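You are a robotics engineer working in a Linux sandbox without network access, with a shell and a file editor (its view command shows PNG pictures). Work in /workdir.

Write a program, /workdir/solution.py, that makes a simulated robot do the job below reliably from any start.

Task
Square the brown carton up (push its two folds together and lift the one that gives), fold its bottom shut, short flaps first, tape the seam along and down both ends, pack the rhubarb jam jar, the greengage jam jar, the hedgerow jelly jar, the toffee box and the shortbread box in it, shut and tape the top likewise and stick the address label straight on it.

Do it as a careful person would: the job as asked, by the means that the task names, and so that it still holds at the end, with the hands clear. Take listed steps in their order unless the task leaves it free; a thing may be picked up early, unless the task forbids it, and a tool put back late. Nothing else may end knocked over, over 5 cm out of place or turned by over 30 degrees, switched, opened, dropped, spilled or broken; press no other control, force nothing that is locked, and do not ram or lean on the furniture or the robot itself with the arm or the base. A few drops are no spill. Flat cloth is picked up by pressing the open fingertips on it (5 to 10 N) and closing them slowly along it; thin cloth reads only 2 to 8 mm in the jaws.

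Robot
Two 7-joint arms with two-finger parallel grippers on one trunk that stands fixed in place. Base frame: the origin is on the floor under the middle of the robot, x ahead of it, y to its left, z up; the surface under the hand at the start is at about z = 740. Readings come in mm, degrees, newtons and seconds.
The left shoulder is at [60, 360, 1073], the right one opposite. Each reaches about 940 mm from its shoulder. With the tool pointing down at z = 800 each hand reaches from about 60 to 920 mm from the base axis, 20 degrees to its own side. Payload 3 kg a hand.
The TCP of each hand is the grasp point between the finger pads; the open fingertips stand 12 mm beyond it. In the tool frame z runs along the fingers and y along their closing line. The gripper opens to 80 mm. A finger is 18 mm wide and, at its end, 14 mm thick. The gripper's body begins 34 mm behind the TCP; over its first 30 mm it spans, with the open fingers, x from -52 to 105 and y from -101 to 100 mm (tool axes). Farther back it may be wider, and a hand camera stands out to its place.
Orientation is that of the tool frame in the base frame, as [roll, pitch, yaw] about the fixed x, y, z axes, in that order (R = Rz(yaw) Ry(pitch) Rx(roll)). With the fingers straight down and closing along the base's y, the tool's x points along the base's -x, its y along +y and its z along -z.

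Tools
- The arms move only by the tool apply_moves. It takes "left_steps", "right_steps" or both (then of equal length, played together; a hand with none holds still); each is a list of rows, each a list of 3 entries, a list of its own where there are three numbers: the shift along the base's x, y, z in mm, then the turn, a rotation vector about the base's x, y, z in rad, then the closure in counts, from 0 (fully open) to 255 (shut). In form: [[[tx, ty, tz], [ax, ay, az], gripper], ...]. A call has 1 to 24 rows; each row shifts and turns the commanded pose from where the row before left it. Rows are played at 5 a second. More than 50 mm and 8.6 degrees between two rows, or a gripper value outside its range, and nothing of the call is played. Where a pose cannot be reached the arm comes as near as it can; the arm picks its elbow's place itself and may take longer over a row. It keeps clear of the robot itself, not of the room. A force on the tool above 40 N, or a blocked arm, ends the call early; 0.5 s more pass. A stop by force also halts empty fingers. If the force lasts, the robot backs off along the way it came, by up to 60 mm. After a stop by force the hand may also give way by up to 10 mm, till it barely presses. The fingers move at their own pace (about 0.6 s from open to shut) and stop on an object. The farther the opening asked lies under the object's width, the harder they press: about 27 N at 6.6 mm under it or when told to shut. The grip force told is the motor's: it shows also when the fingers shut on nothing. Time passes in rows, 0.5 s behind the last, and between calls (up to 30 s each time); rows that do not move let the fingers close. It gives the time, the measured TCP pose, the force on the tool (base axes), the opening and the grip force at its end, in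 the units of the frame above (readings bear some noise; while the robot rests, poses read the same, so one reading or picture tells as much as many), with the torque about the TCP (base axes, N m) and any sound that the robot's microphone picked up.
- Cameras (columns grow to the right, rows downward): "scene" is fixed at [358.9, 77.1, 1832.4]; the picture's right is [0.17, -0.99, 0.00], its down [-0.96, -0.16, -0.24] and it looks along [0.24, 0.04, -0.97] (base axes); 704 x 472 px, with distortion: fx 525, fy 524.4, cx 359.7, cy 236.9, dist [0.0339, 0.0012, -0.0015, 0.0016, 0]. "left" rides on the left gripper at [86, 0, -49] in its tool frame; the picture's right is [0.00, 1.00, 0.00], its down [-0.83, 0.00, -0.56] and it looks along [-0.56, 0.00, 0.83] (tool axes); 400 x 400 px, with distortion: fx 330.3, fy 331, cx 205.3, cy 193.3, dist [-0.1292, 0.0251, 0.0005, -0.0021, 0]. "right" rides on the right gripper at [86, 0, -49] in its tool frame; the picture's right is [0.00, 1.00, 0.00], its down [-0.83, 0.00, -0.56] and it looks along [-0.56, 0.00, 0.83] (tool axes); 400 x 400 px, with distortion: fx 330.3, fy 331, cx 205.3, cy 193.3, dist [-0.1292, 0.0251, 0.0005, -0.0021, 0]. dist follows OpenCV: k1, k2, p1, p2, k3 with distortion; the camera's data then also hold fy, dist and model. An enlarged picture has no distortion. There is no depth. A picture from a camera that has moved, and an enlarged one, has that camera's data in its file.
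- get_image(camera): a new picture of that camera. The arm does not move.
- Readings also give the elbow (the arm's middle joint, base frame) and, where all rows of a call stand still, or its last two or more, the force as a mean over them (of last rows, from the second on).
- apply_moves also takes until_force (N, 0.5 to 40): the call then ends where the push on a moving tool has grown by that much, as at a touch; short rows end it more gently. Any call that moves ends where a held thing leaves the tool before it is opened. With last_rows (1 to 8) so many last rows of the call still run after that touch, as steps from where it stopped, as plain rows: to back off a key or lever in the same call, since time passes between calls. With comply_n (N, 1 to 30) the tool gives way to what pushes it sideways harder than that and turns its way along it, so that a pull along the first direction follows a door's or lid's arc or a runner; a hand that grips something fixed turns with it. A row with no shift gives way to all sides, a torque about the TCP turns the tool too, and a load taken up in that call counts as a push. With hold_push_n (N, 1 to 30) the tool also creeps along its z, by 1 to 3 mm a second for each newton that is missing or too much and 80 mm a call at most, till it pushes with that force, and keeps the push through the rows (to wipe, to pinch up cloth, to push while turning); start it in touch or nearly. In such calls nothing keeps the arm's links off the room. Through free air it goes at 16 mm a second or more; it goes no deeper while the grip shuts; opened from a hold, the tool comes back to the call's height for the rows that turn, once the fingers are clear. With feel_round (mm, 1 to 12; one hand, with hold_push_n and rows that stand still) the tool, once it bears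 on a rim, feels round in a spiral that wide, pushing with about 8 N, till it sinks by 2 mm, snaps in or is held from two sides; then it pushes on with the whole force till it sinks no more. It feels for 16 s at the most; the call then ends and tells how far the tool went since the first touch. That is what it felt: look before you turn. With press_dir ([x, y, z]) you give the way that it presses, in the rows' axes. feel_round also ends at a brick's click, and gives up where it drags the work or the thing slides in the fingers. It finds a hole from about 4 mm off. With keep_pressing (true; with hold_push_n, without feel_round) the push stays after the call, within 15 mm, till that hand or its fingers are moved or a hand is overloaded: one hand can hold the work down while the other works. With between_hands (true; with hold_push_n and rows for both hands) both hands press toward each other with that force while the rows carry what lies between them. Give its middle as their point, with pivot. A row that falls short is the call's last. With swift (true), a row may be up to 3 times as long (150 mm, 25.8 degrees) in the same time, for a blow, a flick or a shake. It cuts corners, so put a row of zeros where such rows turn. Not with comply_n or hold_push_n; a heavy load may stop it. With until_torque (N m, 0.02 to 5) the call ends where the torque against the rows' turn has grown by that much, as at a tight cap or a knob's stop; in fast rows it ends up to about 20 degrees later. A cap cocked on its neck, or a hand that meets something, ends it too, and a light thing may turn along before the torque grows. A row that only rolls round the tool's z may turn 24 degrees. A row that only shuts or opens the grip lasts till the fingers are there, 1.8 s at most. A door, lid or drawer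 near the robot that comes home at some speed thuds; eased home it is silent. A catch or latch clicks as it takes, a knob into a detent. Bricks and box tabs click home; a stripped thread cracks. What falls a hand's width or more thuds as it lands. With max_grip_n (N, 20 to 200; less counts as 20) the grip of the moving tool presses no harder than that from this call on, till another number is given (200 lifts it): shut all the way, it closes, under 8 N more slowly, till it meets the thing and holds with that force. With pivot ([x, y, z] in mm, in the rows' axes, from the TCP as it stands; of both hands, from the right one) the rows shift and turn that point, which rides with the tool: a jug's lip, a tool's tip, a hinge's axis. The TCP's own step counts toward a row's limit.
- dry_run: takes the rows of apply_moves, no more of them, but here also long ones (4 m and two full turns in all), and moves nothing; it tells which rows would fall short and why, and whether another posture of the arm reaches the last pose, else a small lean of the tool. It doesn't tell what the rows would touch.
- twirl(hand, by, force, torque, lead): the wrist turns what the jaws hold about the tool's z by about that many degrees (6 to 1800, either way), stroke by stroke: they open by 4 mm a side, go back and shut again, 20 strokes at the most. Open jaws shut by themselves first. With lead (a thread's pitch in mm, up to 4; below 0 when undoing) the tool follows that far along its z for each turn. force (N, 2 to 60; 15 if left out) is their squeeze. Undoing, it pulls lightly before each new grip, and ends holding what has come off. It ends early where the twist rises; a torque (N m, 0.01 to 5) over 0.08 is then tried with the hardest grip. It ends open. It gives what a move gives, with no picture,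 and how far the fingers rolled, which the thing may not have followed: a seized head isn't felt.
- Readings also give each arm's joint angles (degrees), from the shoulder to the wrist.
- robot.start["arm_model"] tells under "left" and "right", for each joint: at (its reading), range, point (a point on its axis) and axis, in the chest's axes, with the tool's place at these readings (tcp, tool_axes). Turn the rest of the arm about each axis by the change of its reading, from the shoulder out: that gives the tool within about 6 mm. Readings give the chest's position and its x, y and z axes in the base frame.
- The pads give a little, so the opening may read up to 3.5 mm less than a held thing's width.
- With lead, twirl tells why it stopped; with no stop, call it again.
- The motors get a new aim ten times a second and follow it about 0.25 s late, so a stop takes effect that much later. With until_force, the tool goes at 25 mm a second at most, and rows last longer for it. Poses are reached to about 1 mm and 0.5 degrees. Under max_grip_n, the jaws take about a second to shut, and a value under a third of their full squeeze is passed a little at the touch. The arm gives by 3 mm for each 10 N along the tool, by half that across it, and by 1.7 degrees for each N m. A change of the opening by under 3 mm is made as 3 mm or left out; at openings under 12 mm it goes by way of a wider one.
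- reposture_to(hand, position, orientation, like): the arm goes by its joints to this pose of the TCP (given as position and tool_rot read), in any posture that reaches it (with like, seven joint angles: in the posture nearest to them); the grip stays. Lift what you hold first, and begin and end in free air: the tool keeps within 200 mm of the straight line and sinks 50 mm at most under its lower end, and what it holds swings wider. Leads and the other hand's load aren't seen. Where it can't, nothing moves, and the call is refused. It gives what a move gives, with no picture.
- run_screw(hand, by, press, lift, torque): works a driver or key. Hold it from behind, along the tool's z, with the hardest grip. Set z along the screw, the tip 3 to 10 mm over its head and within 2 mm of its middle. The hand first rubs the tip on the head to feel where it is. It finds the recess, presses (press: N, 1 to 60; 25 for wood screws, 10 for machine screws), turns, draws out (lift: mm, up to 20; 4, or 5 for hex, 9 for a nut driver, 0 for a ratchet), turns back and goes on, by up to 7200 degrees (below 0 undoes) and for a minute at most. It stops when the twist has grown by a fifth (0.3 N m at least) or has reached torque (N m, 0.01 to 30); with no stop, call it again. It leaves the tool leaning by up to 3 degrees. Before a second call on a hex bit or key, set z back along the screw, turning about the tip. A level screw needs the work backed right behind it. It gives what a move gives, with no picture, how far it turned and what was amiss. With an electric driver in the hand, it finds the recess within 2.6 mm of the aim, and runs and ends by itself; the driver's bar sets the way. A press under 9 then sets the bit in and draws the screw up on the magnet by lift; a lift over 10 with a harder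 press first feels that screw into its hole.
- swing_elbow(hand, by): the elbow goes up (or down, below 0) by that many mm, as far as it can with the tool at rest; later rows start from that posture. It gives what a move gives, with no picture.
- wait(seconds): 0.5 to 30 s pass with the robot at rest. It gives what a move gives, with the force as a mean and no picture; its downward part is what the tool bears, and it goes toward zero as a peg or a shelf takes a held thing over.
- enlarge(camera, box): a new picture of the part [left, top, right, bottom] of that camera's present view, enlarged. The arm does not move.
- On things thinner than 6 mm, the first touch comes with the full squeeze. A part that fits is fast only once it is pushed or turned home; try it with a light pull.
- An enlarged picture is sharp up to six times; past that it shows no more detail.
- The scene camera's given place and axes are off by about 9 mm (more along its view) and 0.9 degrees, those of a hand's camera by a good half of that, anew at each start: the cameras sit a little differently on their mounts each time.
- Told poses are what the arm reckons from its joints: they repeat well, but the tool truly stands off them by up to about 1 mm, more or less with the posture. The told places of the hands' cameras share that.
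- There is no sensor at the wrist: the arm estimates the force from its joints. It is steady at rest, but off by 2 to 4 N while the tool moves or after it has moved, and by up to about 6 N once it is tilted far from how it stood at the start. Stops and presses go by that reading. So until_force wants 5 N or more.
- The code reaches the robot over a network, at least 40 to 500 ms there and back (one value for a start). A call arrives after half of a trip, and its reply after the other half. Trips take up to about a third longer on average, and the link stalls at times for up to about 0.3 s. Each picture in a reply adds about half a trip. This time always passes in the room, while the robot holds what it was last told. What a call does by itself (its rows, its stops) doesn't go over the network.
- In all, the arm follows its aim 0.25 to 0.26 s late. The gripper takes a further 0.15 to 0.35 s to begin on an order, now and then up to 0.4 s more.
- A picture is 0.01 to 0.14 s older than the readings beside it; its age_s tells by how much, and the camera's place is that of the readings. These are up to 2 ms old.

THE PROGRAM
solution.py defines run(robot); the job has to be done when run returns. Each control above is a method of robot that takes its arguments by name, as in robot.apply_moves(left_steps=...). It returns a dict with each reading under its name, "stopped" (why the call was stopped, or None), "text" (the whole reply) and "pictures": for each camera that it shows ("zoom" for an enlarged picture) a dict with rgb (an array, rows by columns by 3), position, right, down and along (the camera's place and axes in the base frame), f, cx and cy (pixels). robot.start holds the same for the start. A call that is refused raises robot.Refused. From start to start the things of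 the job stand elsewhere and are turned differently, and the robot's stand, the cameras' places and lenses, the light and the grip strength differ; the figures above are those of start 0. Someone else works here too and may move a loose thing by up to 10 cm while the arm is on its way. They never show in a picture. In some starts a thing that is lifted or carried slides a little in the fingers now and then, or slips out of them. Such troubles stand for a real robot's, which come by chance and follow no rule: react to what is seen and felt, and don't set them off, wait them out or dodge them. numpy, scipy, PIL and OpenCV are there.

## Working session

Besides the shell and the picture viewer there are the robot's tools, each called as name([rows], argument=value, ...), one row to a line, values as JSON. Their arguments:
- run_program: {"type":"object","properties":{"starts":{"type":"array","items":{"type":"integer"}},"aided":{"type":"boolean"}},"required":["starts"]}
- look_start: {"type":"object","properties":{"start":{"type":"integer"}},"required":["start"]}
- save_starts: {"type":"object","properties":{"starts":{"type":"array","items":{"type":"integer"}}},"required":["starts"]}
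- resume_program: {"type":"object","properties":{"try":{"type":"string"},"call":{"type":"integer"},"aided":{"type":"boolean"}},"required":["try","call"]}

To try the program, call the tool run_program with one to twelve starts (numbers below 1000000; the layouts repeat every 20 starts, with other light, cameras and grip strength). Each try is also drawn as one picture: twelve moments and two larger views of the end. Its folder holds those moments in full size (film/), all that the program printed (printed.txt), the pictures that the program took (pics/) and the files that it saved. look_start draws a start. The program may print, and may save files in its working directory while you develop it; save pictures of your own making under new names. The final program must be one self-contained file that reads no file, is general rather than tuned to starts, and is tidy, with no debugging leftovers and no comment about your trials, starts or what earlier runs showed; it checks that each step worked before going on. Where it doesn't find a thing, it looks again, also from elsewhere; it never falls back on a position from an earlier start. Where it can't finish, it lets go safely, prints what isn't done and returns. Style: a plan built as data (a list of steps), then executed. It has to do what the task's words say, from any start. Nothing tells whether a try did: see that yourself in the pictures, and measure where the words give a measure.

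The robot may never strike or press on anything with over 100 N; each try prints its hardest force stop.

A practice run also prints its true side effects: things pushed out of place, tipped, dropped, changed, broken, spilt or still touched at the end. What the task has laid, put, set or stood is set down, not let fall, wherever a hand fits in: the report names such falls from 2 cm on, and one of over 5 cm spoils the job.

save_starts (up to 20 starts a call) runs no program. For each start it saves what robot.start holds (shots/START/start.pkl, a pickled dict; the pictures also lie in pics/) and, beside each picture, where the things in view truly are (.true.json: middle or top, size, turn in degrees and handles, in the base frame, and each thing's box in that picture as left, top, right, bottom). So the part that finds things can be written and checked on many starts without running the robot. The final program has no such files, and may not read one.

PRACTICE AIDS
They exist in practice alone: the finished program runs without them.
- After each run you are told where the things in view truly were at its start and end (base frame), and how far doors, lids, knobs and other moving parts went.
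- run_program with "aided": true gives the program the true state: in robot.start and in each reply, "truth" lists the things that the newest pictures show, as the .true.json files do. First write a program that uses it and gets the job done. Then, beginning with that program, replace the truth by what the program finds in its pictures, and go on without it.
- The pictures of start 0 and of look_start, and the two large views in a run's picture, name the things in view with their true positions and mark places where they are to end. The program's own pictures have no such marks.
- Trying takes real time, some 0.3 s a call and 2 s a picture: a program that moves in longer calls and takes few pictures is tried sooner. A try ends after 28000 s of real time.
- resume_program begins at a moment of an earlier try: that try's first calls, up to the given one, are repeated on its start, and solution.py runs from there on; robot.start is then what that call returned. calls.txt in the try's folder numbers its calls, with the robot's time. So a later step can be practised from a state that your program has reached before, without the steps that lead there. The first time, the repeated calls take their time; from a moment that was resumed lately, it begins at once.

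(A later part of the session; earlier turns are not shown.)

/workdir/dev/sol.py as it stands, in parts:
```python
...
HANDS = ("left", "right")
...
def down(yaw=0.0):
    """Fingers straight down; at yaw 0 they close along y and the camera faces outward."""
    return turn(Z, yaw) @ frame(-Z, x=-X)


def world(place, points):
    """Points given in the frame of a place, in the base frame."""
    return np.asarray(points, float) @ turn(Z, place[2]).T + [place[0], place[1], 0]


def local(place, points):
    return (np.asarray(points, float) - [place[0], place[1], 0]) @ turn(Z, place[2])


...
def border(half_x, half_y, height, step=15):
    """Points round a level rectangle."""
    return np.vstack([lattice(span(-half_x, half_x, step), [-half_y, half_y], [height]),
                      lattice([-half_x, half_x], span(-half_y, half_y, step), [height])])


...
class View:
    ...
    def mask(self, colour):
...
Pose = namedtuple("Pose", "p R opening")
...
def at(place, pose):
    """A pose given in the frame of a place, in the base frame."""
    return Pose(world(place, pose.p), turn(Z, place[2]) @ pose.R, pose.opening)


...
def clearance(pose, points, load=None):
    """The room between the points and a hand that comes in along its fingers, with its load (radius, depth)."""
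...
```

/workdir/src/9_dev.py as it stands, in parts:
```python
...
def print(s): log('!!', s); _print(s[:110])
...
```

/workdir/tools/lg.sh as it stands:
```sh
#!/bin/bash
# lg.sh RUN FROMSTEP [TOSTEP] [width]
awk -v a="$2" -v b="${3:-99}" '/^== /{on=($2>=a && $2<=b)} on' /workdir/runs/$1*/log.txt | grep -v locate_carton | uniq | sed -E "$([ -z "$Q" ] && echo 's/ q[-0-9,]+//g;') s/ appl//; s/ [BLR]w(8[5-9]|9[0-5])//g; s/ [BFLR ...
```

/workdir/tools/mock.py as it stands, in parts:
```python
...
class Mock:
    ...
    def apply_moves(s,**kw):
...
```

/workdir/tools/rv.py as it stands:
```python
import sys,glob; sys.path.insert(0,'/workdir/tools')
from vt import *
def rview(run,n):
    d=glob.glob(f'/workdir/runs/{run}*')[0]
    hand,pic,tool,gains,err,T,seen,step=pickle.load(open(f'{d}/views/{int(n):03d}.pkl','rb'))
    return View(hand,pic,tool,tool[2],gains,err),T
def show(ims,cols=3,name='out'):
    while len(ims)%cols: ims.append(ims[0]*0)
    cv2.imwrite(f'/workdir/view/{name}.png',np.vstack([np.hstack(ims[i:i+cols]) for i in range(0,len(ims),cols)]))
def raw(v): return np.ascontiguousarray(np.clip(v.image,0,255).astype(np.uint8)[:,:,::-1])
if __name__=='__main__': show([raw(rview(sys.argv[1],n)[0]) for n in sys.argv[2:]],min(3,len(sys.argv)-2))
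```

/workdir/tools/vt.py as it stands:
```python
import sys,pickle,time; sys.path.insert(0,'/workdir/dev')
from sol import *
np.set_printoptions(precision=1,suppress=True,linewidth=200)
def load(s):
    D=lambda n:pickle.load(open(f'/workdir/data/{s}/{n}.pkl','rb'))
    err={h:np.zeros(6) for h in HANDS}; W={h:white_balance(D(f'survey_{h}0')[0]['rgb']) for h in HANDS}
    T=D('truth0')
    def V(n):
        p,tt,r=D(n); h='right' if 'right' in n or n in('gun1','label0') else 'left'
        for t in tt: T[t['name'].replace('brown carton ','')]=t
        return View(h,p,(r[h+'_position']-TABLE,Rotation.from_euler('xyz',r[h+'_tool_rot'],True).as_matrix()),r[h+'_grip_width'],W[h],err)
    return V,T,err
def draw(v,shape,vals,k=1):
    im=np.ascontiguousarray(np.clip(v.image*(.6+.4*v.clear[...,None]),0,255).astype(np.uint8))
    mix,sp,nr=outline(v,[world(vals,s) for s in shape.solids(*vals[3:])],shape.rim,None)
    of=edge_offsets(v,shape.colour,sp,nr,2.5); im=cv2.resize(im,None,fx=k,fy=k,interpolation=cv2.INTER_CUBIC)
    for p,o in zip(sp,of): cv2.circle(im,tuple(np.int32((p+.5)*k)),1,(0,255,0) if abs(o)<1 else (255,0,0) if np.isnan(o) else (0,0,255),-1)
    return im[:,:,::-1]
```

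View /workdir/runs/061_start1/film.png

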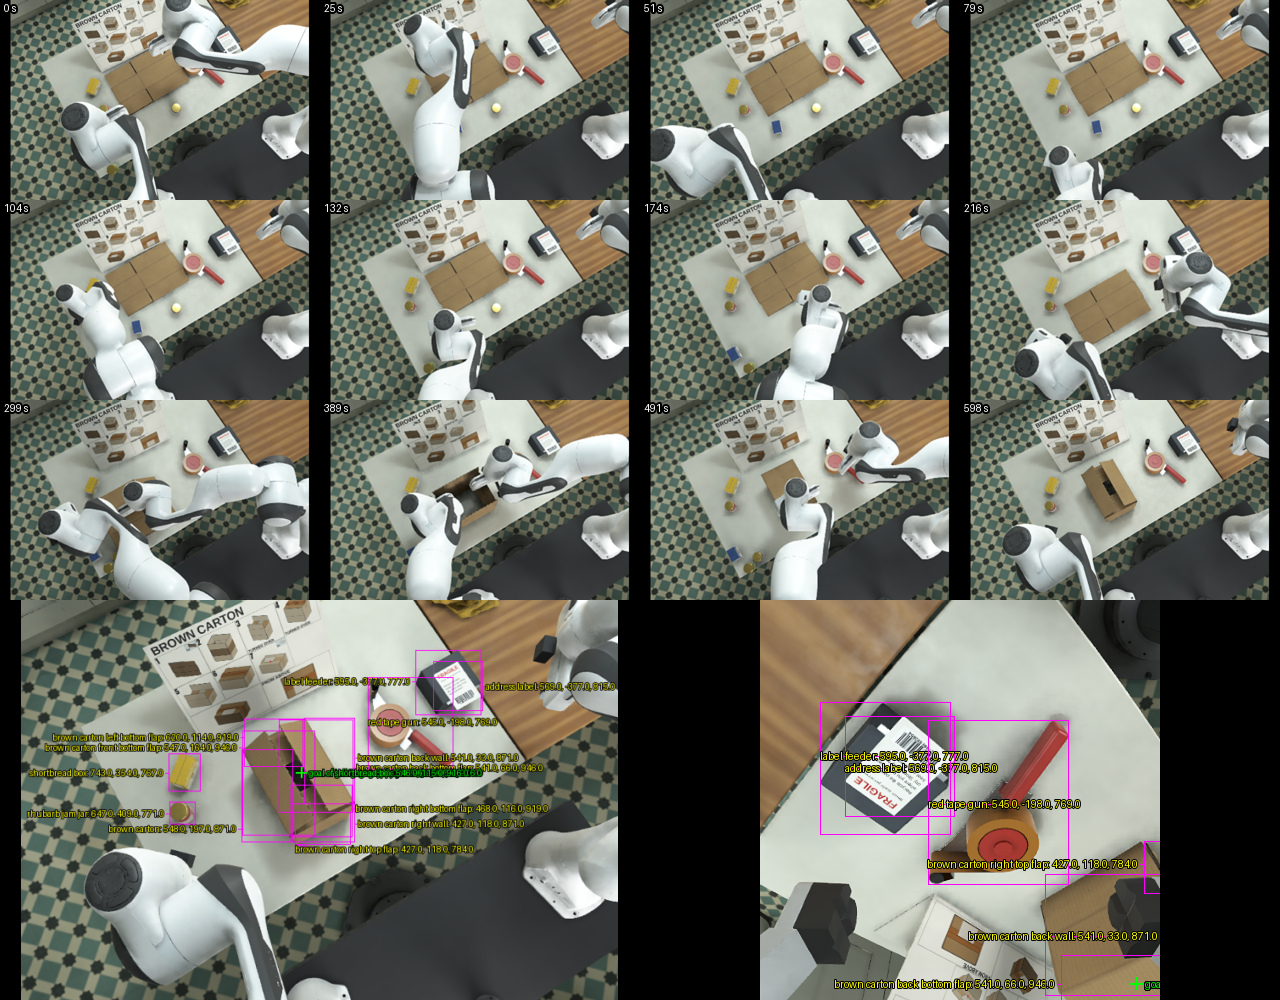

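```bash
cd /workdir && cat > /tmp/g.py <<'E'
import sys; sys.path.insert(0,'/workdir/tools')
from rv import *
for run in ('061_start0','061_start1','061_start4','061_start5'):
    last={}
    for f in sorted(glob.glob(f'/workdir/runs/{run}/views/*.pkl')):
        *_,T,seen,step=pickle.load(open(f,'rb'))
        for k,t in T.items():
            if 'centre' in t and 'now' not in t and k not in('brown carton','inside'):
                c=np.array(t['centre'])
                if k in last and np.linalg.norm(c-last[k])>2.5 and (step!=4 and not 16<=step<=20): print(run,f[-7:-4],'step',step,k,last[k],'->',c,seen[k])
                last[k]=c
E
python3 /tmp/g.py; tools/lg.sh 061_start0 14 22 150 | grep -E "^==|y[-0-9.]+ t" | awk '{match($0,/\([0-9]+,[0-9]+,[0-9]+ y[-0-9.]+/); s=substr($0,RSTART,RLENGTH); if(s!=l||$1=="==")print; l=s}' | cut -c1-170
```

```text
061_start0 210 step 12 red tape gun [ 688. -204.  769.] -> [ 691. -200.  769.] 210
061_start0 349 step 21 rhubarb jam jar [472. 127. 778.] -> [477. 127. 778.] 349
061_start0 349 step 21 greengage jam jar [605. 146. 778.] -> [609. 147. 778.] 349
061_start0 349 step 21 hedgerow jelly jar [539. 136. 774.] -> [543. 136. 774.] 349
061_start0 349 step 21 toffee box [501.  77. 777.] -> [506.  77. 777.] 349
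061_start0 349 step 21 shortbread box [587.  89. 775.] -> [591.  90. 774.] 349
061_start0 369 step 23 rhubarb jam jar [477. 127. 778.] -> [477. 124. 778.] 369
061_start0 449 step 27 address label [ 735. -370.  815.] -> [556.  73. 845.] 449
061_start1 185 step 9 red tape gun [ 544. -187.  769.] -> [ 545. -198.  769.] 185
061_start4 166 step 9 red tape gun [ 572. -269.  769.] -> [ 573. -277.  769.] 166
061_start4 223 step 12 red tape gun [ 573. -277.  769.] -> [ 570. -282.  769.] 223
061_start4 393 step 12 red tape gun [ 569. -283.  769.] -> [ 572. -283.  769.] 393
061_start4 624 step 27 address label [ 635. -420.  815.] -> [560.  62. 845.] 624
== 14 turn the carton upright @223 t=520 
224 turn_over:1056 |l 547,279,320 F1,-1,-0 w80 |r 567,-49,319 F-1,0,1 w79 (572,195,871 y180.0 t90) 
226 turn_over:1059 |l 546,212,106 F-2,13,0 w80 |r 569,17,106 F6,-15,3 w79 (572,196,871 y-180.0 t90) 
227 turn_over:1060 |l 546,212,121 F-2,13,-1 w80 |r 569,17,120 F6,-14,-1 w79 (572,196,887 y-180.0 t91) 
228 turn_over:1061 |l 524,214,162 F3,15,8 w80 |r 542,17,153 F-1,-18,-7 w80 (546,197,868 y9.0 t88) 
229 turn_over:1061 |l 551,218,99 F8,18,1 w80 |r 565,16,97 F-5,-21,1 w80 (535,194,802 y8.0 t87) 
230 turn_over:1062 |l 552,218,84 F7,17,1 w80 |r 564,16,82 F-5,-20,-0 w80 (533,196,792 y7.0 t90) 
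231 turn_over:1063 |l 546,227,84 F0,-3,1 w80 |r 566,2,84 F3,-0,-0 w79 (528,192,792 y9.0 t90) 
== 15 spread the top flaps @241 t=560 
242 spread:1180 |l 532,173,232 F-1,0,1 w80 |r 550,54,232 F-1,-0,1 w79 (528,192,792 y9.0 t90) 
243 spread:1181 |l 520,251,91 F-1,1,7 w80 |r 563,-24,92 F0,0,8 w80 (528,193,792 y9.0 t90) Bt-117 Ft-117 
246 spread:1183 |l 521,244,151 F0,0,-1 w80 |r 561,-17,151 F1,1,-0 w79 (527,193,792 y9.0 t90) Bt-85 Ft-84 
249 spread:1188 |l 647,129,171 F0,1,0 w80 |r 435,97,171 F-3,0,1 w79 (530,191,792 y7.0 t90) Bt-84 Ft-84 Lt-25 Rt-25 
== 16 pack the rhubarb jam jar @258 t=626 
259 carry:792 |l 538,493,160 F-1,0,1 w68 (530,191,792 y7.0 t90) Ft-84 Lt-25 Rt-25 
== 17 pack the greengage jam jar @270 t=650 
271 carry:792 |l 716,361,169 F-0,-0,2 w68 (530,191,792 y7.0 t90) Ft-84 Rt-25 
280 pack:937 |l 602,144,72 F-1,1,1 w55 (529,192,792 y8.0 t90) Ft-87 Rt-25 
== 18 pack the hedgerow jelly jar @283 t=677 
284 carry:792 |l 796,307,159 F-1,1,0 w68 (529,192,792 y8.0 t90) Ft-84 Rt-25 
== 19 pack the toffee box @295 t=699 
296 carry:792 |l 692,488,158 F-2,0,0 w58 (529,192,792 y8.0 t90) Ft-84 Rt-25 
== 19 pack the toffee box @301 t=712 AGAIN
302 carry:792 |l 692,488,157 F-1,-0,-1 w58 (529,192,792 y8.0 t90) Ft-84 Rt-25 
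== 20 pack the shortbread box @316 t=739 
317 carry:792 |l 828,422,152 F-1,-0,0 w58 (529,192,792 y8.0 t90) Ft-84 Rt-25 
== 21 fold the short top flaps @328 t=765 
336 short_top:1204 |l 668,132,209 F-0,-0,1 w80 |r 532,-224,300 F-1,-0,1 w79 (529,192,792 y8.0 t90) Bt-85 Ft-84 Rt-25 
342 short_top:1205 |l 525,109,109 F-5,-2,10 w78 (533,192,792 y8.0 t90) Ft-84 Lt95 Rt69 
== 22 fold the long top flaps @352 t=864 
353 long_top:1228 |l 540,156,161 F-0,-0,2 w80 |r 611,-63,206 F1,-1,1 w79 (533,192,792 y8.0 t90) Bt-84 Ft-84 Lt64 Rt65 
355 long_top:1230 |r 592,75,145 F2,-5,3 w79 (533,193,792 y8.0 t90) Bt59 Ft-84 Lt91 Rt90 
362 long_top:1236 |l 462,102,119 F-1,2,4 w50 (531,190,792 y10.0 t90) Bt90 Ft86 Lt90 Rt90 
```

```bash
cd /workdir && tools/lg.sh 061_start5 6 7 170 | cut -c1-170; ls runs/061_start5/views | tail -8 | tr '\n' ' '
```

```text
== 6 square the carton up @107 t=181 
108 square_up:1007 |l 504,233,112 F-0,-1,2 w54 |r 501,-152,119 F2,-2,1 w80 (503,98,742 y-90.0 t0) Bw178 
109 square_up:1008 |l 503,229,13 F0,-1,2 w54 |r 501,-148,23 F1,-1,0 w80 (503,98,742 y-90.0 t0) Bw178 
110 square_up:1009 |l 504,220,13 F-1,35,6 w54 |r 502,-139,22 F1,-36,2 w80 (502,97,742 y-90.0 t0) Bw177 Lw3 Rw3 
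111 square_up:1019 |l 504,226,15 F1,1,-1 w55 |r 501,-47,162 F-0,-4,1 w80 (503,97,746 y-90.0 t2) Bw112 Lw68 Rw68 
112 square_up:1019 |l 504,227,16 F-1,3,1 w54 |r 502,8,177 F1,-5,-1 w80 (503,95,747 y-90.0 t2) 
113 square_up:1020 |l 503,227,25 F-1,2,-1 w54 (503,94,742 y-90.0 t0) 
114 square_up:1022 |l 503,147,26 F0,4,-0 w54 |r 502,-72,177 F1,-2,-1 w80 (503,14,742 y-90.0 t0) 
115 square_up:1023 |r 502,-70,172 F1,-5,4 w80 (503,15,742 y-90.0 t0) 
116 square_up:1024 |l 503,287,271 F0,-1,1 w54 (503,17,742 y-90.0 t0) 
117 overbend:995 |r 502,46,142 F2,-0,1 w80 (503,18,742 y-90.0 t0) Bw50 Lw130 Rw130 
118 overbend:996 wait (503,18,742 y-90.0 t0) Bw50 Lw130 Rw130 
119 overbend:997 |r 501,-83,191 F2,-2,1 w80 (503,18,742 y-90.0 t0) Bw99 Lw81 Rw81 
 fit card [502.2 7.5 -0.1 85. ] -> [501.5 15.9 -0.1 81.7] [73 82]
 fit card [494.2 23.5 -0.1 85. ] -> [501.5 15.9 -0.1 81.7] [71 84]
 est [501.5 7.6 -0.1]
== 7 stand it bottom up @126 t=259 
127 turn_over:1056 |l 502,206,320 F-1,-0,0 w50 |r 501,-191,320 F1,-1,1 w50 (503,18,742 y-90.0 t0) Bw99 Lw81 Rw81 
128 turn_over:1058 |l 501,155,141 F-1,0,-1 w50 |r 501,-141,141 F1,-2,-1 w50 (503,18,742 y-90.0 t0) Bw99 Lw81 Rw81 
129 turn_over:1059 |l 502,139,121 F-0,11,0 w50 |r 501,-125,120 F1,-12,0 w50 (503,19,742 y-90.0 t0) Bw96 Lw84 Rw84 
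130 turn_over:1060 |l 502,140,135 F-1,10,-2 w50 |r 501,-124,136 F2,-12,-2 w50 (503,19,757 y-90.0 t0) Bw96 Lw84 Rw84 
131 turn_over:1061 |l 537,138,146 F-1,11,-1 w50 |r 538,-123,145 F2,-14,-0 w50 (420,8,882 y-90.0 t89) 
132 turn_over:1062 |l 538,138,133 F-2,11,7 w49 |r 538,-124,133 F0,-13,5 w50 (421,7,871 y-90.0 t90) 
133 turn_over:1063 |l 536,154,131 F-3,0,0 w50 |r 536,-138,131 F0,-1,0 w50 (420,8,871 y-90.0 t90) 
134 turn_over:1064 |l 536,178,301 F0,-1,-0 w50 |r 536,-164,300 F1,-3,0 w50 (420,8,871 y-90.0 t90) 
135 turn_over:1065 |l 503,205,321 F1,-1,0 w80 |r 502,-190,320 F2,-3,1 w80 (420,8,871 y-90.0 t90) 
 fit card [501.5 7.6 89.9 0. 0. 0. 0. ] -> [501.9 7.5 89.7 0.6 -0.2 -0.2 1.1] [60 80]
 fit card [509.5 -0.4 84.9 0. 0. 0. 0. ] -> [501.9 7.5 89.7 0.7 -0.2 -0.2 1.1] [61 80]
 flaps (0, 0, 0, 0) [ 0. 55. 0. 0.]
!! stand it bottom up: the carton does not stand open on its end
 est [501.9 7.5 89.7]
== 7 stand it bottom up @142 t=289 AGAIN
 fit card [501.9 7.5 89.7 87. ] -> [458. 22.5 89.9 69.3] [ 0 15]
 fit card [533.9 39.5 89.7 87. ] -> [536.7 22.1 89.4 89.2] [19 31]
 fit card [501.9 7.5 89.7 87. ] -> [508.6 22.4 90. 87.7] [ 2 12 1 13]
 fit card [525.9 47.5 89.7 87. ] -> [536.7 22.2 89.7 90.3] [19 25 1 21]
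 fit card [501.9 7.5 89.7 87. ] -> [485.3 22. 91. 79.7] [ 1 12 1 14 0 17]
 fit card [525.9 23.5 89.7 87. ] -> [535.8 22.1 89.9 90.2] [19 24 1 21 20 21]
!! stand it bottom up: the carton does not look as it should
 est [501.9 7.5 89.7]
162 clear_hands:1441 |l 430,400,360 F1,-2,0 w80 |r 430,-400,360 F2,-2,1 w80 (420,8,871 y-90.0 t90) 
!! Not done: stand it bottom up; fold the short bottom flaps; swing the seam into line; fold the long bottom flaps; tape the bottom; put the tape gun back; check the bott
139.pkl 142.pkl 146.pkl 149.pkl 152.pkl 155.pkl 158.pkl 161.pkl 
```

```bash
cd /workdir && sed -n '218,226p' runs/061_start0/calls.txt | cut -c1-400; ls runs/061_start0; rm -f view/out.png; python3 - <<'E'
import sys; sys.path.insert(0,'/workdir/tools')
from rv import *
ims=[]
for n in (139,142):
    v=rview('061_start5',n)[0]; ims+= [raw(v), np.uint8(255*v.mask('card')*(.5+.5*v.clear))[...,None].repeat(3,2)]
show(ims,2)
E
```

```text
218 510.0 s reposture_to
219 513.1 s apply_moves
220 513.2 s get_image
221 518.8 s apply_moves
222 519.8 s apply_moves
223 519.9 s get_image
224 524.1 s apply_moves
225 527.8 s apply_moves
226 530.8 s apply_moves
calls.txt
film
film.png
log.txt
pics
printed.txt
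solution.py
state0.pkl
state1.pkl
state10.pkl
state11.pkl
state12.pkl
state13.pkl
state14.pkl
state15.pkl
state16.pkl
state17.pkl
state18.pkl
state19.pkl
state2.pkl
state20.pkl
state21.pkl
state22.pkl
state23.pkl
state24.pkl
state25.pkl
state26.pkl
state27.pkl
state28.pkl
state3.pkl
state4.pkl
state5.pkl
state6.pkl
state7.pkl
state8.pkl
state9.pkl
views
```

View /workdir/view/out.png

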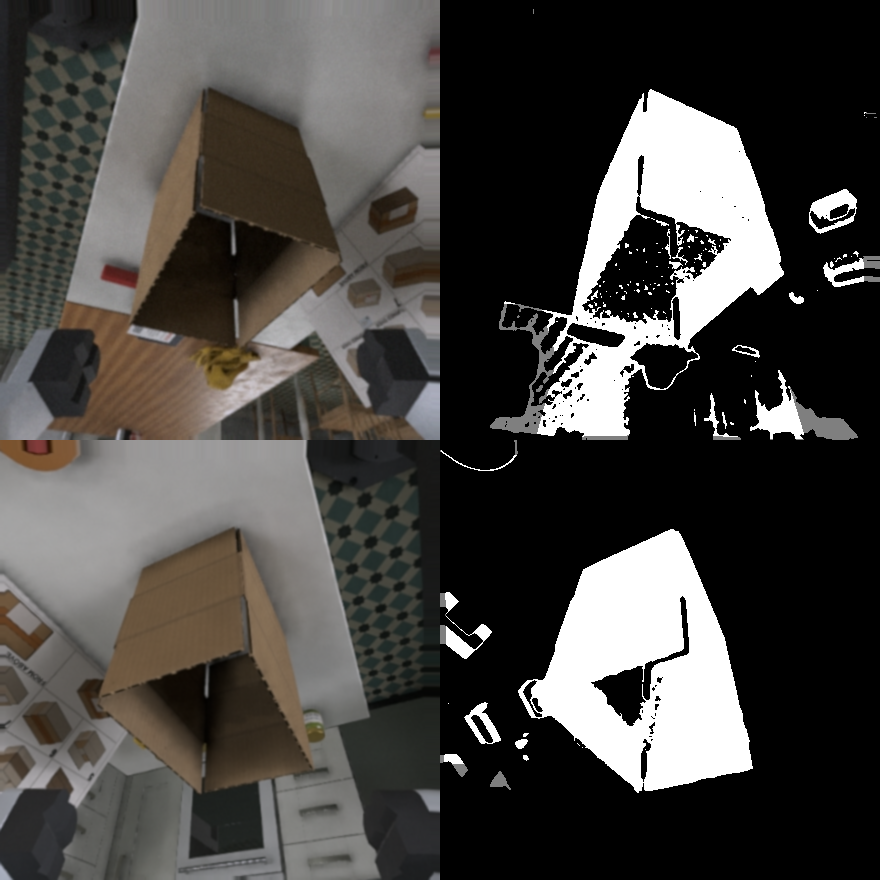

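```bash
cd /workdir && cat > /tmp/g2.py <<'E'
import sys,json,glob; sys.path.insert(0,'/workdir/tools')
from vt import *
for s in range(20):
    V,T,err=load(s); [V(f'survey_{h}{i}') for i in(0,1) for h in HANDS]; V('gun1'); V('label0')
    g,l=T['red tape gun'],T['address label']; gp=np.r_[g['centre'][:2],g['yaw']]; lp=np.r_[l['centre'][:2],l['yaw']+90]
    f=T.get('label feeder'); 
    pts=world(lp,border(66,60,75,5)+[26,0,0])
    pose=at(gp,Pose(np.array([-37.,-16,29]),down(),80))
    d=pickle.load(open(f'/workdir/data/park{s}.pkl','rb'))
    print(s,gp,lp,f and (local(lp,f['centre']).round(),f['size']),'clear',[round(clearance(at(gp,Pose(np.array([-37.,-16+dy,29]),down(),80)),pts)) for dy in (0,12,24)],'dy',round(gp[1]-lp[1]),'est',(d['label']-lp).round(),local(gp,np.r_[d['gun'][:2],0])[:2].round())
E
python3 /tmp/g2.py; python3 - <<'E'
import sys; sys.path.insert(0,'/workdir/tools')
from rv import *
for run in ('061_start1','061_start4'):
    for f in sorted(glob.glob(f'/workdir/runs/{run}/views/*.pkl')):
        *_,T,seen,step=pickle.load(open(f,'rb'))
        if 5<=step<=9: print(run,f[-7:-4],step,T['red tape gun']['centre'],seen['red tape gun'])
v=rview('061_start5',139)[0]; print(v.image[260:300:8,170:230:12].round().tolist())
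E
```

```text
0 [ 688. -204.   -2.] [ 735. -370.    0.] (array([ 26.,   0., 777.]), [120.0, 118.0, 75.0]) clear [20, 20, 20] dy 166 est [-10.   3.   0.] [-8. -0.]
1 [ 544. -187.   17.] [ 569. -377.    0.] (array([ 26.,   0., 777.]), [120.0, 118.0, 75.0]) clear [3, 15, 27] dy 190 est [-8.  2.  6.] [1. 3.]
2 [ 619. -373.    5.] [ 685. -520.    0.] (array([ 26.,   0., 777.]), [120.0, 118.0, 75.0]) clear [23, 24, 25] dy 147 est [ 0. -3.  6.] [ 5. -1.]
3 [ 615. -311.   -1.] [ 685. -470.    0.] (array([ 26.,   0., 777.]), [120.0, 118.0, 75.0]) clear [41, 41, 41] dy 159 est [-4. -1.  0.] [ 3. -1.]
4 [ 572. -269.    3.] [ 635. -420.    0.] (array([ 26.,   0., 777.]), [120.0, 118.0, 75.0]) clear [25, 25, 26] dy 151 est [-2.  9. -6.] [-2.  1.]
5 [ 526. -324.   -2.] [ 536. -475.   -2.] (array([ 26.,  -0., 777.]), [120.0, 118.0, 75.0]) clear [-12, -12, -2] dy 151 est [-7. -8.  2.] [-2. -2.]
6 [ 569. -273.    5.] [ 635. -420.    0.] (array([ 26.,   0., 777.]), [120.0, 118.0, 75.0]) clear [23, 24, 25] dy 147 est [ 2. -3.  0.] [-3. -1.]
7 [ 575. -251.    0.] [ 581. -423.   -1.] (array([ 26.,  -1., 777.]), [120.0, 118.0, 75.0]) clear [-6, 6, 18] dy 172 est [-4. -8.  1.] [-11.  -5.]
8 [ 566. -307.    6.] [ 554. -471.    0.] (array([ 26.,   0., 777.]), [120.0, 118.0, 75.0]) clear [-12, -6, 5] dy 164 est [-13.   8.   0.] [-10.  -2.]
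9 [ 593. -257.  -13.] [ 558. -474.    1.] (array([ 26.,  -0., 777.]), [120.0, 118.0, 75.0]) clear [38, 47, 57] dy 217 est [-1. -9.  5.] [ 7. -8.]
10 [ 601. -367.    1.] [ 663. -525.    3.] (array([ 26.,  -0., 777.]), [120.0, 118.0, 75.0]) clear [26, 26, 26] dy 158 est [ 2.  2. -3.] [7. 5.]
11 [ 619. -223.    5.] [ 685. -370.    0.] (array([ 26.,   0., 777.]), [120.0, 118.0, 75.0]) clear [23, 24, 25] dy 147 est [4. 3. 0.] [ 1. -3.]
12 [ 544. -312.    0.] [ 591. -477.    0.] (array([ 26.,   0., 777.]), [120.0, 118.0, 75.0]) clear [16, 16, 16] dy 165 est [ 2. -2.  6.] [8. 2.]
13 [ 537. -342.    1.] [ 519. -527.   -1.] (array([ 26.,  -1., 777.]), [120.0, 118.0, 75.0]) clear [6, 18, 30] dy 185 est [-6.  8. -5.] [-1.  4.]
14 [ 503. -299.    8.] [ 586. -472.   -2.] (array([ 26.,  -0., 777.]), [120.0, 118.0, 75.0]) clear [33, 35, 36] dy 173 est [-9. 17. -4.] [-9.  0.]
061_start1 106 5 [544.0, -187.0, 769.0] 106
061_start1 109 5 [544.0, -187.0, 769.0] 109
061_start1 116 5 [544.0, -187.0, 769.0] 116
061_start1 119 5 [544.0, -187.0, 769.0] 119
061_start1 125 6 [544.0, -187.0, 769.0] 125
061_start1 128 6 [544.0, -187.0, 769.0] 128
061_start1 144 6 [544.0, -187.0, 769.0] 128
061_start1 147 6 [544.0, -187.0, 769.0] 128
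061_start1 160 7 [544.0, -187.0, 769.0] 128
061_start1 163 7 [544.0, -187.0, 769.0] 128
061_start1 172 8 [544.0, -187.0, 769.0] 128
061_start1 175 8 [544.0, -187.0, 769.0] 128
061_start1 185 9 [545.0, -198.0, 769.0] 185
061_start1 188 9 [545.0, -198.0, 769.0] 185
061_start4 096 5 [572.0, -269.0, 769.0] 96
061_start4 099 5 [572.0, -269.0, 769.0] 99
061_start4 106 5 [572.0, -269.0, 769.0] 106
061_start4 109 5 [572.0, -269.0, 769.0] 109
061_start4 125 6 [572.0, -269.0, 769.0] 109
061_start4 128 6 [572.0, -269.0, 769.0] 109
061_start4 141 7 [572.0, -269.0, 769.0] 109
061_start4 144 7 [572.0, -269.0, 769.0] 109
061_start4 153 8 [572.0, -269.0, 769.0] 109
061_start4 156 8 [572.0, -269.0, 769.0] 109
061_start4 166 9 [573.0, -277.0, 769.0] 166
061_start4 169 9 [573.0, -277.0, 769.0] 166
[[[25.0, 18.0, 9.0], [24.0, 18.0, 8.0], [24.0, 17.0, 9.0], [25.0, 17.0, 10.0], [17.0, 10.0, 3.0]], [[21.0, 14.0, 6.0], [22.0, 16.0, 7.0], [22.0, 15.0, 7.0], [21.0, 14.0, 7.0], [17.0, 12.0, 6.0]], [[25.0, 17.0, 8.0], [26.0, 18.0, 10.0], [22.0, 16.0, 8.0], [23.0, 16.0, 9.0], [19.0, 12.0, 6.0]], [[31.0, 23.0, 12.0], [27.0, 18.0, 11.0], [30.0, 22.0, 12.0], [30.0, 21.0, 12.0], [26.0, 20.0, 12.0]], [[32.0, 25.0, 14.0], [33.0, 24.0, 13.0], [32.0, 22.0, 13.0], [28.0, 20.0, 11.0], [29.0, 21.0, 11.0]]]Traceback (most recent call last):
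  File "/tmp/g2.py", line 4, in <module>
    V,T,err=load(s); [V(f'survey_{h}{i}') for i in(0,1) for h in HANDS]; V('gun1'); V('label0')
                                                                         ~^^^^^^^^
  File "/workdir/tools/vt.py", line 9, in V
    p,tt,r=D(n); h='right' if 'right' in n or n in('gun1','label0') else 'left'
           ~^^^
  File "/workdir/tools/vt.py", line 5, in <lambda>
    D=lambda n:pickle.load(open(f'/workdir/data/{s}/{n}.pkl','rb'))
                           ~~~~^^^^^^^^^^^^^^^^^^^^^^^^^^^^^^^^^^^
FileNotFoundError: [Errno 2] No such file or directory: '/workdir/data/15/gun1.pkl'
```

```bash
cd /workdir && ls tools; cat tools/kin.py | head -70; Q=1 tools/lg.sh 061_start5 7 7 200 | head -11 | sed 's/|l[^|]*//' | cut -c1-120
```

```text
build.py
cat.py
ed.py
layouts.py
lg.sh
mock.py
montage.py
parktest.py
rv.py
sm.sh
smoke.py
vt.py
== 7 stand it bottom up @126 t=259 
127 turn_over:1056 |r 501,-191,320 F1,-1,1 w50 q25,-12,-4,134,-1,58,-68 (503,18,742 y-90.0 t0) Bw99 Lw81 Rw81 
128 turn_over:1058 |r 501,-141,141 F1,-2,-1 w50 q28,26,-24,137,96,88,-159 (503,18,742 y-90.0 t0) Bw99 Lw81 Rw81 
129 turn_over:1059 |r 501,-125,120 F1,-12,0 w50 q28,29,-22,135,99,87,-160 (503,19,742 y-90.0 t0) Bw96 Lw84 Rw84 
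130 turn_over:1060 |r 501,-124,136 F2,-12,-2 w50 q29,26,-22,136,98,86,-159 (503,19,757 y-90.0 t0) Bw96 Lw84 Rw84 
131 turn_over:1061 |r 538,-123,145 F2,-14,-0 w50 q22,33,-19,128,100,97,-69 (420,8,882 y-90.0 t89) 
132 turn_over:1062 |r 538,-124,133 F0,-13,5 w50 q22,35,-18,127,100,97,-70 (421,7,871 y-90.0 t90) 
133 turn_over:1063 |r 536,-138,131 F0,-1,0 w50 q22,36,-20,128,98,99,-70 (420,8,871 y-90.0 t90) 
134 turn_over:1064 |r 536,-164,300 F1,-3,0 w50 q21,10,-23,135,91,94,-54 (420,8,871 y-90.0 t90) 
135 turn_over:1065 |r 502,-190,320 F2,-3,1 w80 q31,-12,-10,134,-2,58,-67 (420,8,871 y-90.0 t90) 
 fit card [501.5 7.6 89.9 0. 0. 0. 0. ] -> [501.9 7.5 89.7 0.6 -0.2 -0.2 1.1] [60 80]cat: tools/kin.py: No such file or directory
```

```bash
cd /workdir && ls dev; cat dev/kin.py | head -80; sed -n 1,60p tools/mock.py | cut -c1-200
```

```text
__pycache__
kin.py
lib.py
sol.py
import numpy as np, pickle
from scipy.spatial.transform import Rotation as Rot
M=pickle.load(open('/workdir/shots/0/start.pkl','rb'))['arm_model']
CH=np.array([0,0,1073.])
def rv(a,t):
    K=np.array([[0,-a[2],a[1]],[a[2],0,-a[0]],[-a[1],a[0],0]]); return np.eye(3)+np.sin(t)*K+(1-np.cos(t))*K@K
class Kin:
    def __init__(s,h):
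        m=M[h]; s.at=np.array(m['at']); s.rng=np.array(m['range']); s.pt=np.array(m['point'])+CH
        s.ax=np.array(m['axis']); s.ax/=np.linalg.norm(s.ax,axis=1)[:,None]; s.tcp=np.array(m['tcp'])+CH; s.R0=Rot.from_matrix(np.array(m['tool_axes']).T).as_matrix(); s.h=h
    def fk(s,q):
        R=np.eye(3); t=np.zeros(3); P=[];A=[]
        for i in range(7):
            P.append(R@s.pt[i]+t); A.append(R@s.ax[i])
            Q=rv(s.ax[i],np.radians(q[i]-s.at[i])); t=t+R@(s.pt[i]-Q@s.pt[i]); R=R@Q
        return R@s.tcp+t,R@s.R0,np.array(P),np.array(A)
    def jac(s,q):
        p,R,P,A=s.fk(q); return p,R,np.vstack([np.cross(A,p-P).T/300,A.T])
    def ik(s,p,R,q,it=60,null=0.0,pref=None,margin=3):
        q=np.array(q,float); lo,hi=s.rng[:,0]+margin,s.rng[:,1]-margin
        for _ in range(it):
            p0,R0,J=s.jac(q); e=np.r_[(p-p0)/300,Rot.from_matrix(R@R0.T).as_rotvec()]
            n=np.linalg.norm(e)
            if n<1e-4 and not null: break
            if n>.4: e*=.4/n
            Jp=J.T@np.linalg.inv(J@J.T+1e-4*np.eye(6)); dq=Jp@e
            if null:
                u=(2*q-lo-hi)/(hi-lo); g=-u**5 if pref is None else np.radians(pref-q)
                dq+=null*(np.eye(7)-Jp@J)@g
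            q=np.clip(q+np.degrees(dq),lo,hi)
        p0,R0,_,_=s.fk(q)
        return q,np.linalg.norm(p-p0)+np.degrees(Rot.from_matrix(R@R0.T).magnitude())
    def margin(s,q): return np.min(np.minimum(q-s.rng[:,0],s.rng[:,1]-q))
K={h:Kin(h) for h in M}
if __name__=='__main__':
    np.set_printoptions(precision=1,suppress=True)
    for h in K:
        print(h,*K[h].fk([0,0,0,90,0,90,0]),sep='\n')
def skeleton(h,q):
    p,R,P,A=K[h].fk(q); w=p-R[:,2]*210
    sh=P[1]; el=P[3]; wr=P[5]
    return {'up':(sh,el),'fore':(el,wr),'w6':(wr-A[5]*40,wr+A[5]*40),'w7':(w-R[:,2]*50,p-R[:,2]*100),'body':(p-R[:,2]*65-R[:,1]*75,p-R[:,2]*65+R[:,1]*75)}
def armdist(ql,qr):
    a,b=skeleton('left',ql),skeleton('right',qr); t=np.linspace(0,1,25)[:,None]; o=[]
    for n,(p,q) in a.items():
        for m,(r,s) in b.items():
            o.append((round(float(np.linalg.norm((p+(q-p)*t)[:,None]-(r+(s-r)*t)[None],axis=2).min())),n,m))
    return sorted(o)[:5]
import sys; sys.path.insert(0,'/workdir/dev')
import warnings; warnings.simplefilter('ignore')
import types, traceback, collections, re
sol=types.ModuleType('sol'); sys.modules['sol']=sol; exec(compile(re.sub(r'if last - height < 2','height = 11.5\n            if gap < 0',open('/workdir/dev/sol.py').read().replace('- HANDLE) > 3','- H
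from sol import *
from kin import K, armdist
np.set_printoptions(precision=0,suppress=True,linewidth=200)
class Mock:
    class Refused(Exception): pass
    def __init__(s):
        s.P={h:[np.array([450.,SIDE[h]*400,1100]),down(),80] for h in HANDS}; s.q={h:K[h].ik(*s.P[h][:2],[0,0,0,130,0,50,0])[0] for h in HANDS}; s.start=s.read(); s.worst={}; s.n=0; s.hands=[]
    def read(s):
        r={'stopped':None,'text':'heard: rip, snap','pictures':{}}
        for h,(p,R,w) in s.P.items(): r.update({h+'_position':(p).tolist(),h+'_tool_rot':Rotation.from_matrix(R).as_euler('xyz',True),h+'_grip_width':max(w,50),h+'_ft_force':[0,0,0]})
        return r
    def apply_moves(s,**kw):
        s.n+=1; rows={h:kw[h+'_steps'] for h in HANDS if h+'_steps' in kw}; fr=[f for f in traceback.extract_stack()[:-1] if f.name not in ('call','play','move','drive','both','grip','travel','roll')]
        for i in range(len(next(iter(rows.values())))):
            for h in rows:
                d,a,g=rows[h][i]; assert np.linalg.norm(d)<=50 and np.degrees(np.linalg.norm(a))<8.6
                s.P[h]=[s.P[h][0]+d,Rotation.from_rotvec(a).as_matrix()@s.P[h][1],80-g*80/255]
                q,e=K[h].ik(*s.P[h][:2],s.q[h],it=4,null=.02); s.q[h],e=K[h].ik(*s.P[h][:2],q,it=15)
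                w=s.worst.setdefault(key,[0,999,None]); 
                if e>w[0]: w[0]=e; w[2]=(h,s.q[h].round())
            w[1]=min(w[1],armdist(s.q['left'],s.q['right'])[0][0])
        if 'v' in sys.argv and 'label' in key: print(key,s.q['right'].round(),(K['right'].fk(s.q['right'])[2][[3,5]]-TABLE).ravel())
        return s.read()
    def reposture_to(s,hand,position,orientation,like):
        s.n+=1; s.P[hand][:2]=np.array(position),Rotation.from_euler('xyz',orientation,True).as_matrix(); s.q[hand],e=K[hand].ik(*s.P[hand][:2],like)
        if e>2: print('reposture fails',hand,position)
        return s.read()
    def wait(s,**k): s.n+=1; return s.read()
sol.require=lambda *a:None; sol.coverage=lambda *a:0
Arms.look=lambda s,h:None
PLAN[:]=[p for p in PLAN if p.action is not check_tape]
sol.search=lambda v,sh,spots,yaws=None:(np.r_[spots.mean(0),0 if yaws is None else np.mean(yaws)],1)
sol.fit=lambda v,sh,g,*a,**k:(np.array(g,float),np.ones(1))
sol.pinpoint=lambda job,hand,name,shape,last,free=None:(last,None)
def go(front,gun,label,leaf,first=5):
    m=Mock(); job=Job(m); job.gun=np.array(gun,float); job.label=np.array(label,float); job.leaflet=np.array([leaf,0,0.]); job.front=front
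    src=open('/workdir/dev/sol.py').read(); a=src.index("    y = job.gun[1] + 424"); exec('if 1:\n'+src[a:src.index('\n\n',a)],{**globals(),'job':job})
    job.carton=job.squaring_spot.copy(); job.goods={g.name:np.array([400+70*i,job.squaring_spot[1]+380,0]) for i,g in enumerate(GOODS)}
    for st in PLAN[first:]: st.action(job,0,*st.arguments)
    print(job.squaring_spot,job.taping_spot,m.n,'calls')
    for k,w in m.worst.items():
        if w[0]>2 or w[1]<50: print('  ',k,'err %.0f'%w[0],'arms',w[1],w[2] if w[0]>2 else '')
if __name__=='__main__':
    for a in [(408,(615,-311,-1),(685,-470,0),835),(458,(688,-203,-2),(735,-370,0),900),(258,(537,-342,1),(519,-527,0),735),(308,(578,-157,5),(546,-329,0),770),(458,(619,-373,5),(685,-520,0),900)]: go
```

```bash
cd /workdir && tools/lg.sh 061_start0 19 19 150 | cut -c1-130 | head -22; grep -n "est" runs/061_start0/log.txt | sed -n '5,6p;19,21p' | cut -c1-200;  tools/lg.sh 061_start4 4 4 150 | grep -v carry: | cut -c1-110 | sed -n '8,40p'
```

```text
== 19 pack the toffee box @295 t=699 
296 carry:792 |l 692,488,158 F-2,0,0 w58 (529,192,792 y8.0 t90) Ft-84 Rt-25 
 fit blue [697.4 489.6 -10.5] -> [700.7 489.6 -0.5] [80]
298 carry:792 |l 693,488,99 F-1,-1,1 w58 (529,192,792 y8.0 t90) Ft-84 Rt-25 
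299 take:835 |l 692,488,53 F-0,0,1 w58 (529,192,792 y8.0 t90) Ft-84 Rt-25 
300 take:836 |l 692,488,53 F0,0,1 w0 (529,192,792 y8.0 t90) Ft-84 Rt-25 
301 take:838 |l 692,488,157 F-1,0,-0 w58 (529,192,792 y8.0 t90) Ft-84 Rt-25 
!! pack the toffee box: the toffee box is not between the fingers
 est [542. 112.5 8. ]
== 19 pack the toffee box @301 t=712 AGAIN
302 carry:792 |l 692,488,157 F-1,-0,-1 w58 (529,192,792 y8.0 t90) Ft-84 Rt-25 
 fit blue [622.7 519.6 -10. ] -> [625.4 518.4 0.2] [98]
304 carry:792 |l 617,517,158 F1,-0,-0 w58 (529,192,792 y8.0 t90) Ft-84 Rt-25 
 fit blue [622.4 518.4 -9.8] -> [624.1 519.5 0.1] [84]
306 carry:792 |l 616,518,98 F-1,0,1 w58 (529,192,792 y8.0 t90) Ft-84 Rt-25 
307 take:835 |l 615,518,52 F-1,0,1 w58 (529,192,792 y8.0 t90) Ft-84 Rt-25 
308 take:836 |l 615,518,52 F-1,0,1 w40 <toff -11,0,23 t0> (529,192,792 y8.0 t90) Ft-84 Rt-25 
309 carry:792 |l 544,213,255 F-0,1,0 w40 <toff -10,-0,23 t0> (529,192,792 y8.0 t90) Bt-84 Ft-84 Lt-25 Rt-25 
310 carry:792 |l 512,79,200 F-2,1,0 w40 <toff -11,-0,22 t0> (529,192,792 y8.0 t90) Bt-84 Ft-84 Lt-25 Rt-25 
311 pack:933 |l 512,78,135 F-2,-0,0 w40 <toff -10,-0,22 t0> (529,192,792 y8.0 t90) Bt-84 Ft-84 Lt-25 
312 pack:934 |l 512,78,72 F-0,-1,1 w40 <toff -11,-0,22 t0> (529,192,792 y8.0 t90) Bt-87 Lt-25 
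313 pack:937 |l 512,79,72 F-0,-0,1 w45 (529,192,792 y8.0 t90) Bt-87 Lt-25 
80:   est [596.2  38.4  14.9] goods {'shor': [-1.0, 2.0], 'toff': [-2.0, 2.0], 'hedg': [0.0, 3.0], 'gree': [-1.0, 2.0], 'rhub': [-0.0, 3.0]}
99:   est [600.3 138.7  -0.2] goods {'shor': [-1.0, 2.0], 'toff': [-2.0, 2.0], 'hedg': [0.0, 3.0], 'gree': [-1.0, 2.0], 'rhub': [-0.0, 3.0]}
330:   est [542.  112.5   8. ] goods {'shor': [-1.0, 2.0], 'toff': [-2.0, 2.0]}
339:   est [542.  112.5   8. ] goods {'shor': [-1.0, 2.0], 'toff': [75.0, -27.0]}
355:   est [542.  112.5   8. ] goods {'shor': [-1.0, 2.0]}
 fit yellow [672.2 370. 90. ] -> [669. 367.5 89.8] [91]
 fit gold [466.8 294. -0. ] -> [466.6 291.5 -0. ] [100]
50 take:835 |l 467,291,56 F0,0,-2 w68 (516,91,742 y-96.0 t0) Bw178 
51 take:836 |l 467,291,56 F1,0,-1 w50 <gree 1,-1,25 t0> (516,91,742 y-96.0 t0) Bw178 
!! clear the work spot: stopped in row 4 (left hand): the held thing left the tool; the commanded pose is now 
53 free_hand:1480 |l 466,326,330 F2,-0,-2 w0 (516,91,742 y-96.0 t0) 
54 free_hand:1481 repo |l 466,291,300 F0,-0,-1 w0 (516,91,742 y-96.0 t0) 
55 free_hand:1485 |l 467,291,300 F1,0,-2 w68 (516,91,742 y-96.0 t0) 
56 free_hand:1486 |l 467,291,300 F1,0,-2 w68 (516,91,742 y-96.0 t0) 
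 est [507.6 9.9 -6.2]
== 4 clear the work spot @56 t=113 AGAIN
59 pinpoint:693 |l 376,379,368 F1,1,-3 w80 (516,91,742 y-96.0 t0) 
 fit gold [638. 389.5 0. ] -> [659.8 386.9 0. ] [20]
61 pinpoint:693 |l 519,417,368 F1,1,-4 w80 (516,91,742 y-96.0 t0) 
 fit gold [457.2 281. 0. ] -> [456.6 282.9 -0. ] [100]
 fit gold [459.6 282.9 -0. ] -> [456.8 282.5 0. ] [100]
66 take:835 |l 456,282,56 F-0,0,-1 w68 (516,91,742 y-96.0 t0) Bw178 
67 take:836 |l 456,282,55 F-0,0,-0 w0 (516,91,742 y-96.0 t0) Bw178 
68 take:838 |l 456,282,160 F1,0,-2 w68 (516,91,742 y-96.0 t0) Bw178 
!! clear the work spot: the greengage jam jar is not between the fingers
 est [507.6 9.9 -6.2]
== 4 clear the work spot @68 t=136 AGAIN
 fit gold [492.8 360.5 0. ] -> [493.3 362.3 0. ] [100]
 fit gold [496.3 365.3 0. ] -> [494.1 363.1 -0. ] [93]
74 take:835 |l 493,363,56 F0,1,-1 w68 (516,91,742 y-96.0 t0) 
75 take:836 |l 493,363,56 F0,1,-1 w50 <gree -1,-0,25 t0> (516,91,742 y-96.0 t0) 
77 set_aside:902 |l 464,424,56 F1,-0,-2 w50 <gree -1,-0,25 t0> (516,91,742 y-96.0 t0) 
78 set_aside:904 |l 464,424,56 F0,0,-1 w68 (516,91,742 y-96.0 t0) 
79 set_aside:905 |l 464,423,116 F1,1,-2 w68 (516,91,742 y-96.0 t0) 
 fit gold [464.3 427. -0. ] -> [464.5 423.8 -0. ] [100]
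 fit gold [542.7 277.9 -0. ] -> [542.2 275.2 -0. ] [100]
85 take:835 |l 542,275,55 F0,0,-1 w68 (516,91,742 y-96.0 t0) Bw178 
86 take:836 |l 542,275,55 F0,0,-1 w50 <rhub -1,-0,24 t0> (516,91,742 y-96.0 t0) Bw178 
```

```bash
cd /workdir && cat > solution.py <<'E'
import numpy as np
def run(robot):
    def go(rows):
        r=robot.apply_moves(left_steps=rows); print(r['stopped'], r['left_position'], [k for k in r if k not in robot.start]); print('\n'.join(l for l in r['text'].splitlines() if not l.startswith(('left_','right_','chest','truth','clock')))[:700]); return r
    r=go([[[40,0,0],[0,0,0],0]]*9)
    r=go([[[10,0,0],[0,0,0],0]]*4)
    r=go([[[10,0,0],[0,0,0],0]]*4)
    r=go([[[-40,0,0],[0,0,0],0]]*4)
E
```

```text
(no output)
```

run_program(starts=[0], aided=true)

```text
start 0: the program ran to its end; ended at 6 s after 4 calls; force stops 0; side effects: none; picture: runs/062_start0/film.png
truly, at the start (base frame, mm): brown carton middle [576.0, 115.0, 742.0], turned -75.0 degrees; rhubarb jam jar middle [629.0, 390.0, 771.0], turned -165.0 degrees; brown carton inside top [533.0, 103.0, 823.0], turned -75.0 degrees; greengage jam jar middle [727.0, 374.0, 771.0], turned -154.0 degrees; hedgerow jelly jar middle [596.0, 306.0, 771.0], turned 161.0 degrees; toffee box middle [701.0, 473.0, 770.0], turned -24.0 degrees; shortbread box middle [837.0, 418.0, 767.0], turned 154.0 degrees; address label middle [735.0, -370.0, 815.0], turned -90.0 degrees; brown carton back wall middle [617.0, -40.0, 751.0], turned to 178.0 degrees (shut 90.0, open 0.0); brown carton back top flap middle [705.0, -16.0, 751.0], turned to 0.0 degrees (shut 90.0, open 0.0); brown carton back bottom flap middle [529.0, -63.0, 751.0], turned to 0.0 degrees (shut 90.0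, open 0.0); red tape gun middle [688.0, -204.0, 769.0], turned -2.0 degrees; brown carton front top flap middle [664.0, 138.0, 742.0], turned to 0.0 degrees (shut 90.0, open 0.0); brown carton left wall middle [567.0, 149.0, 748.0], turned to 2.0 degrees (shut 90.0, open 0.0); brown carton left top flap middle [651.0, 171.0, 748.0], turned to 0.0 degrees (shut 90.0, open 0.0); brown carton front bottom flap middle [488.0, 91.0, 742.0], turned to 0.0 degrees (shut 90.0, open 0.0)
truly, at the end (base frame, mm): brown carton middle [576.0, 115.0, 742.0], turned -75.0 degrees; rhubarb jam jar middle [629.0, 390.0, 771.0], turned -165.0 degrees; brown carton inside top [533.0, 103.0, 823.0], turned -75.0 degrees; greengage jam jar middle [727.0, 374.0, 771.0], turned -154.0 degrees; hedgerow jelly jar middle [596.0, 306.0, 771.0], turned 161.0 degrees; toffee box middle [701.0, 473.0, 770.0], turned -24.0 degrees; shortbread box middle [837.0, 418.0, 767.0], turned 154.0 degrees; address label middle [735.0, -370.0, 815.0], turned -90.0 degrees; brown carton back wall middle [617.0, -40.0, 751.0], turned to 178.0 degrees (shut 90.0, open 0.0); brown carton back top flap middle [705.0, -16.0, 751.0], turned to 0.0 degrees (shut 90.0, open 0.0); brown carton back bottom flap middle [529.0, -63.0, 751.0], turned to 0.0 degrees (shut 90.0, open 0.0); red tape gun middle [688.0, -204.0, 769.0], turned -2.0 degrees; brown carton front top flap middle [664.0, 138.0, 742.0], turned to 0.0 degrees (shut 90.0, open 0.0); brown carton left wall middle [567.0, 149.0, 748.0], turned to 2.0 degrees (shut 90.0, open 0.0); brown carton left top flap middle [651.0, 171.0, 748.0], turned to 0.0 degrees (shut 90.0, open 0.0); brown carton front bottom flap middle [488.0, 91.0, 742.0], turned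 to 0.0 degrees (shut 90.0, open 0.0)
truly, parts that move: brown carton back wall turns from 90 (shut) to 0 (open) degrees: 178 at the start, 178 to 178 on the way, 178 at the end; brown carton back top flap turns from 90 (shut) to 0 (open) degrees: 0 at the start, 0 to 0 on the way, 0 at the end; brown carton back bottom flap turns from 90 (shut) to 0 (open) degrees: 0 at the start, 0 to 0 on the way, 0 at the end; brown carton front top flap turns from 90 (shut) to 0 (open) degrees: 0 at the start, 0 to 0 on the way, 0 at the end; brown carton left wall turns from 90 (shut) to 0 (open) degrees: 2 at the start, 2 to 2 on the way, 2 at the end; brown carton left top flap turns from 90 (shut) to 0 (open) degrees: 0 at the start, 0 to 0 on the way, 0 at the end; brown carton front bottom flap turns from 90 (shut) to 0 (open) degrees: 0 at the start, 0 to 0 on the way, 0 at the end
None [834.6, 384.8, 1072.0] ["left joints allow a turn about the tool's z of"]
left joints allow a turn about the tool's z of: [210.0, -120.0]
None [836.8, 384.1, 1071.7] ['left hand out of reach, approached as far as the arm can', "left joints allow a turn about the tool's z of"]
left hand out of reach, approached as far as the arm can: row 1 (row 1: the arm is stretched; short by 8.0 mm and 0.0 degrees)
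left joints allow a turn about the tool's z of: [210.0, -120.0]
None [836.6, 384.2, 1071.9] ['left hand out of reach, approached as far as the arm can', "left joints allow a turn about the tool's z of"]
left hand out of reach, approached as far as the arm can: row 1 (row 1: the arm is stretched; short by 10.0 mm and 0.0 degrees)
left joints allow a turn about the tool's z of: [210.0, -120.0]
None [676.3, 384.7, 1071.5] ["left joints allow a turn about the tool's z of"]
left joints allow a turn about the tool's z of: [210.0, -120.0]
```

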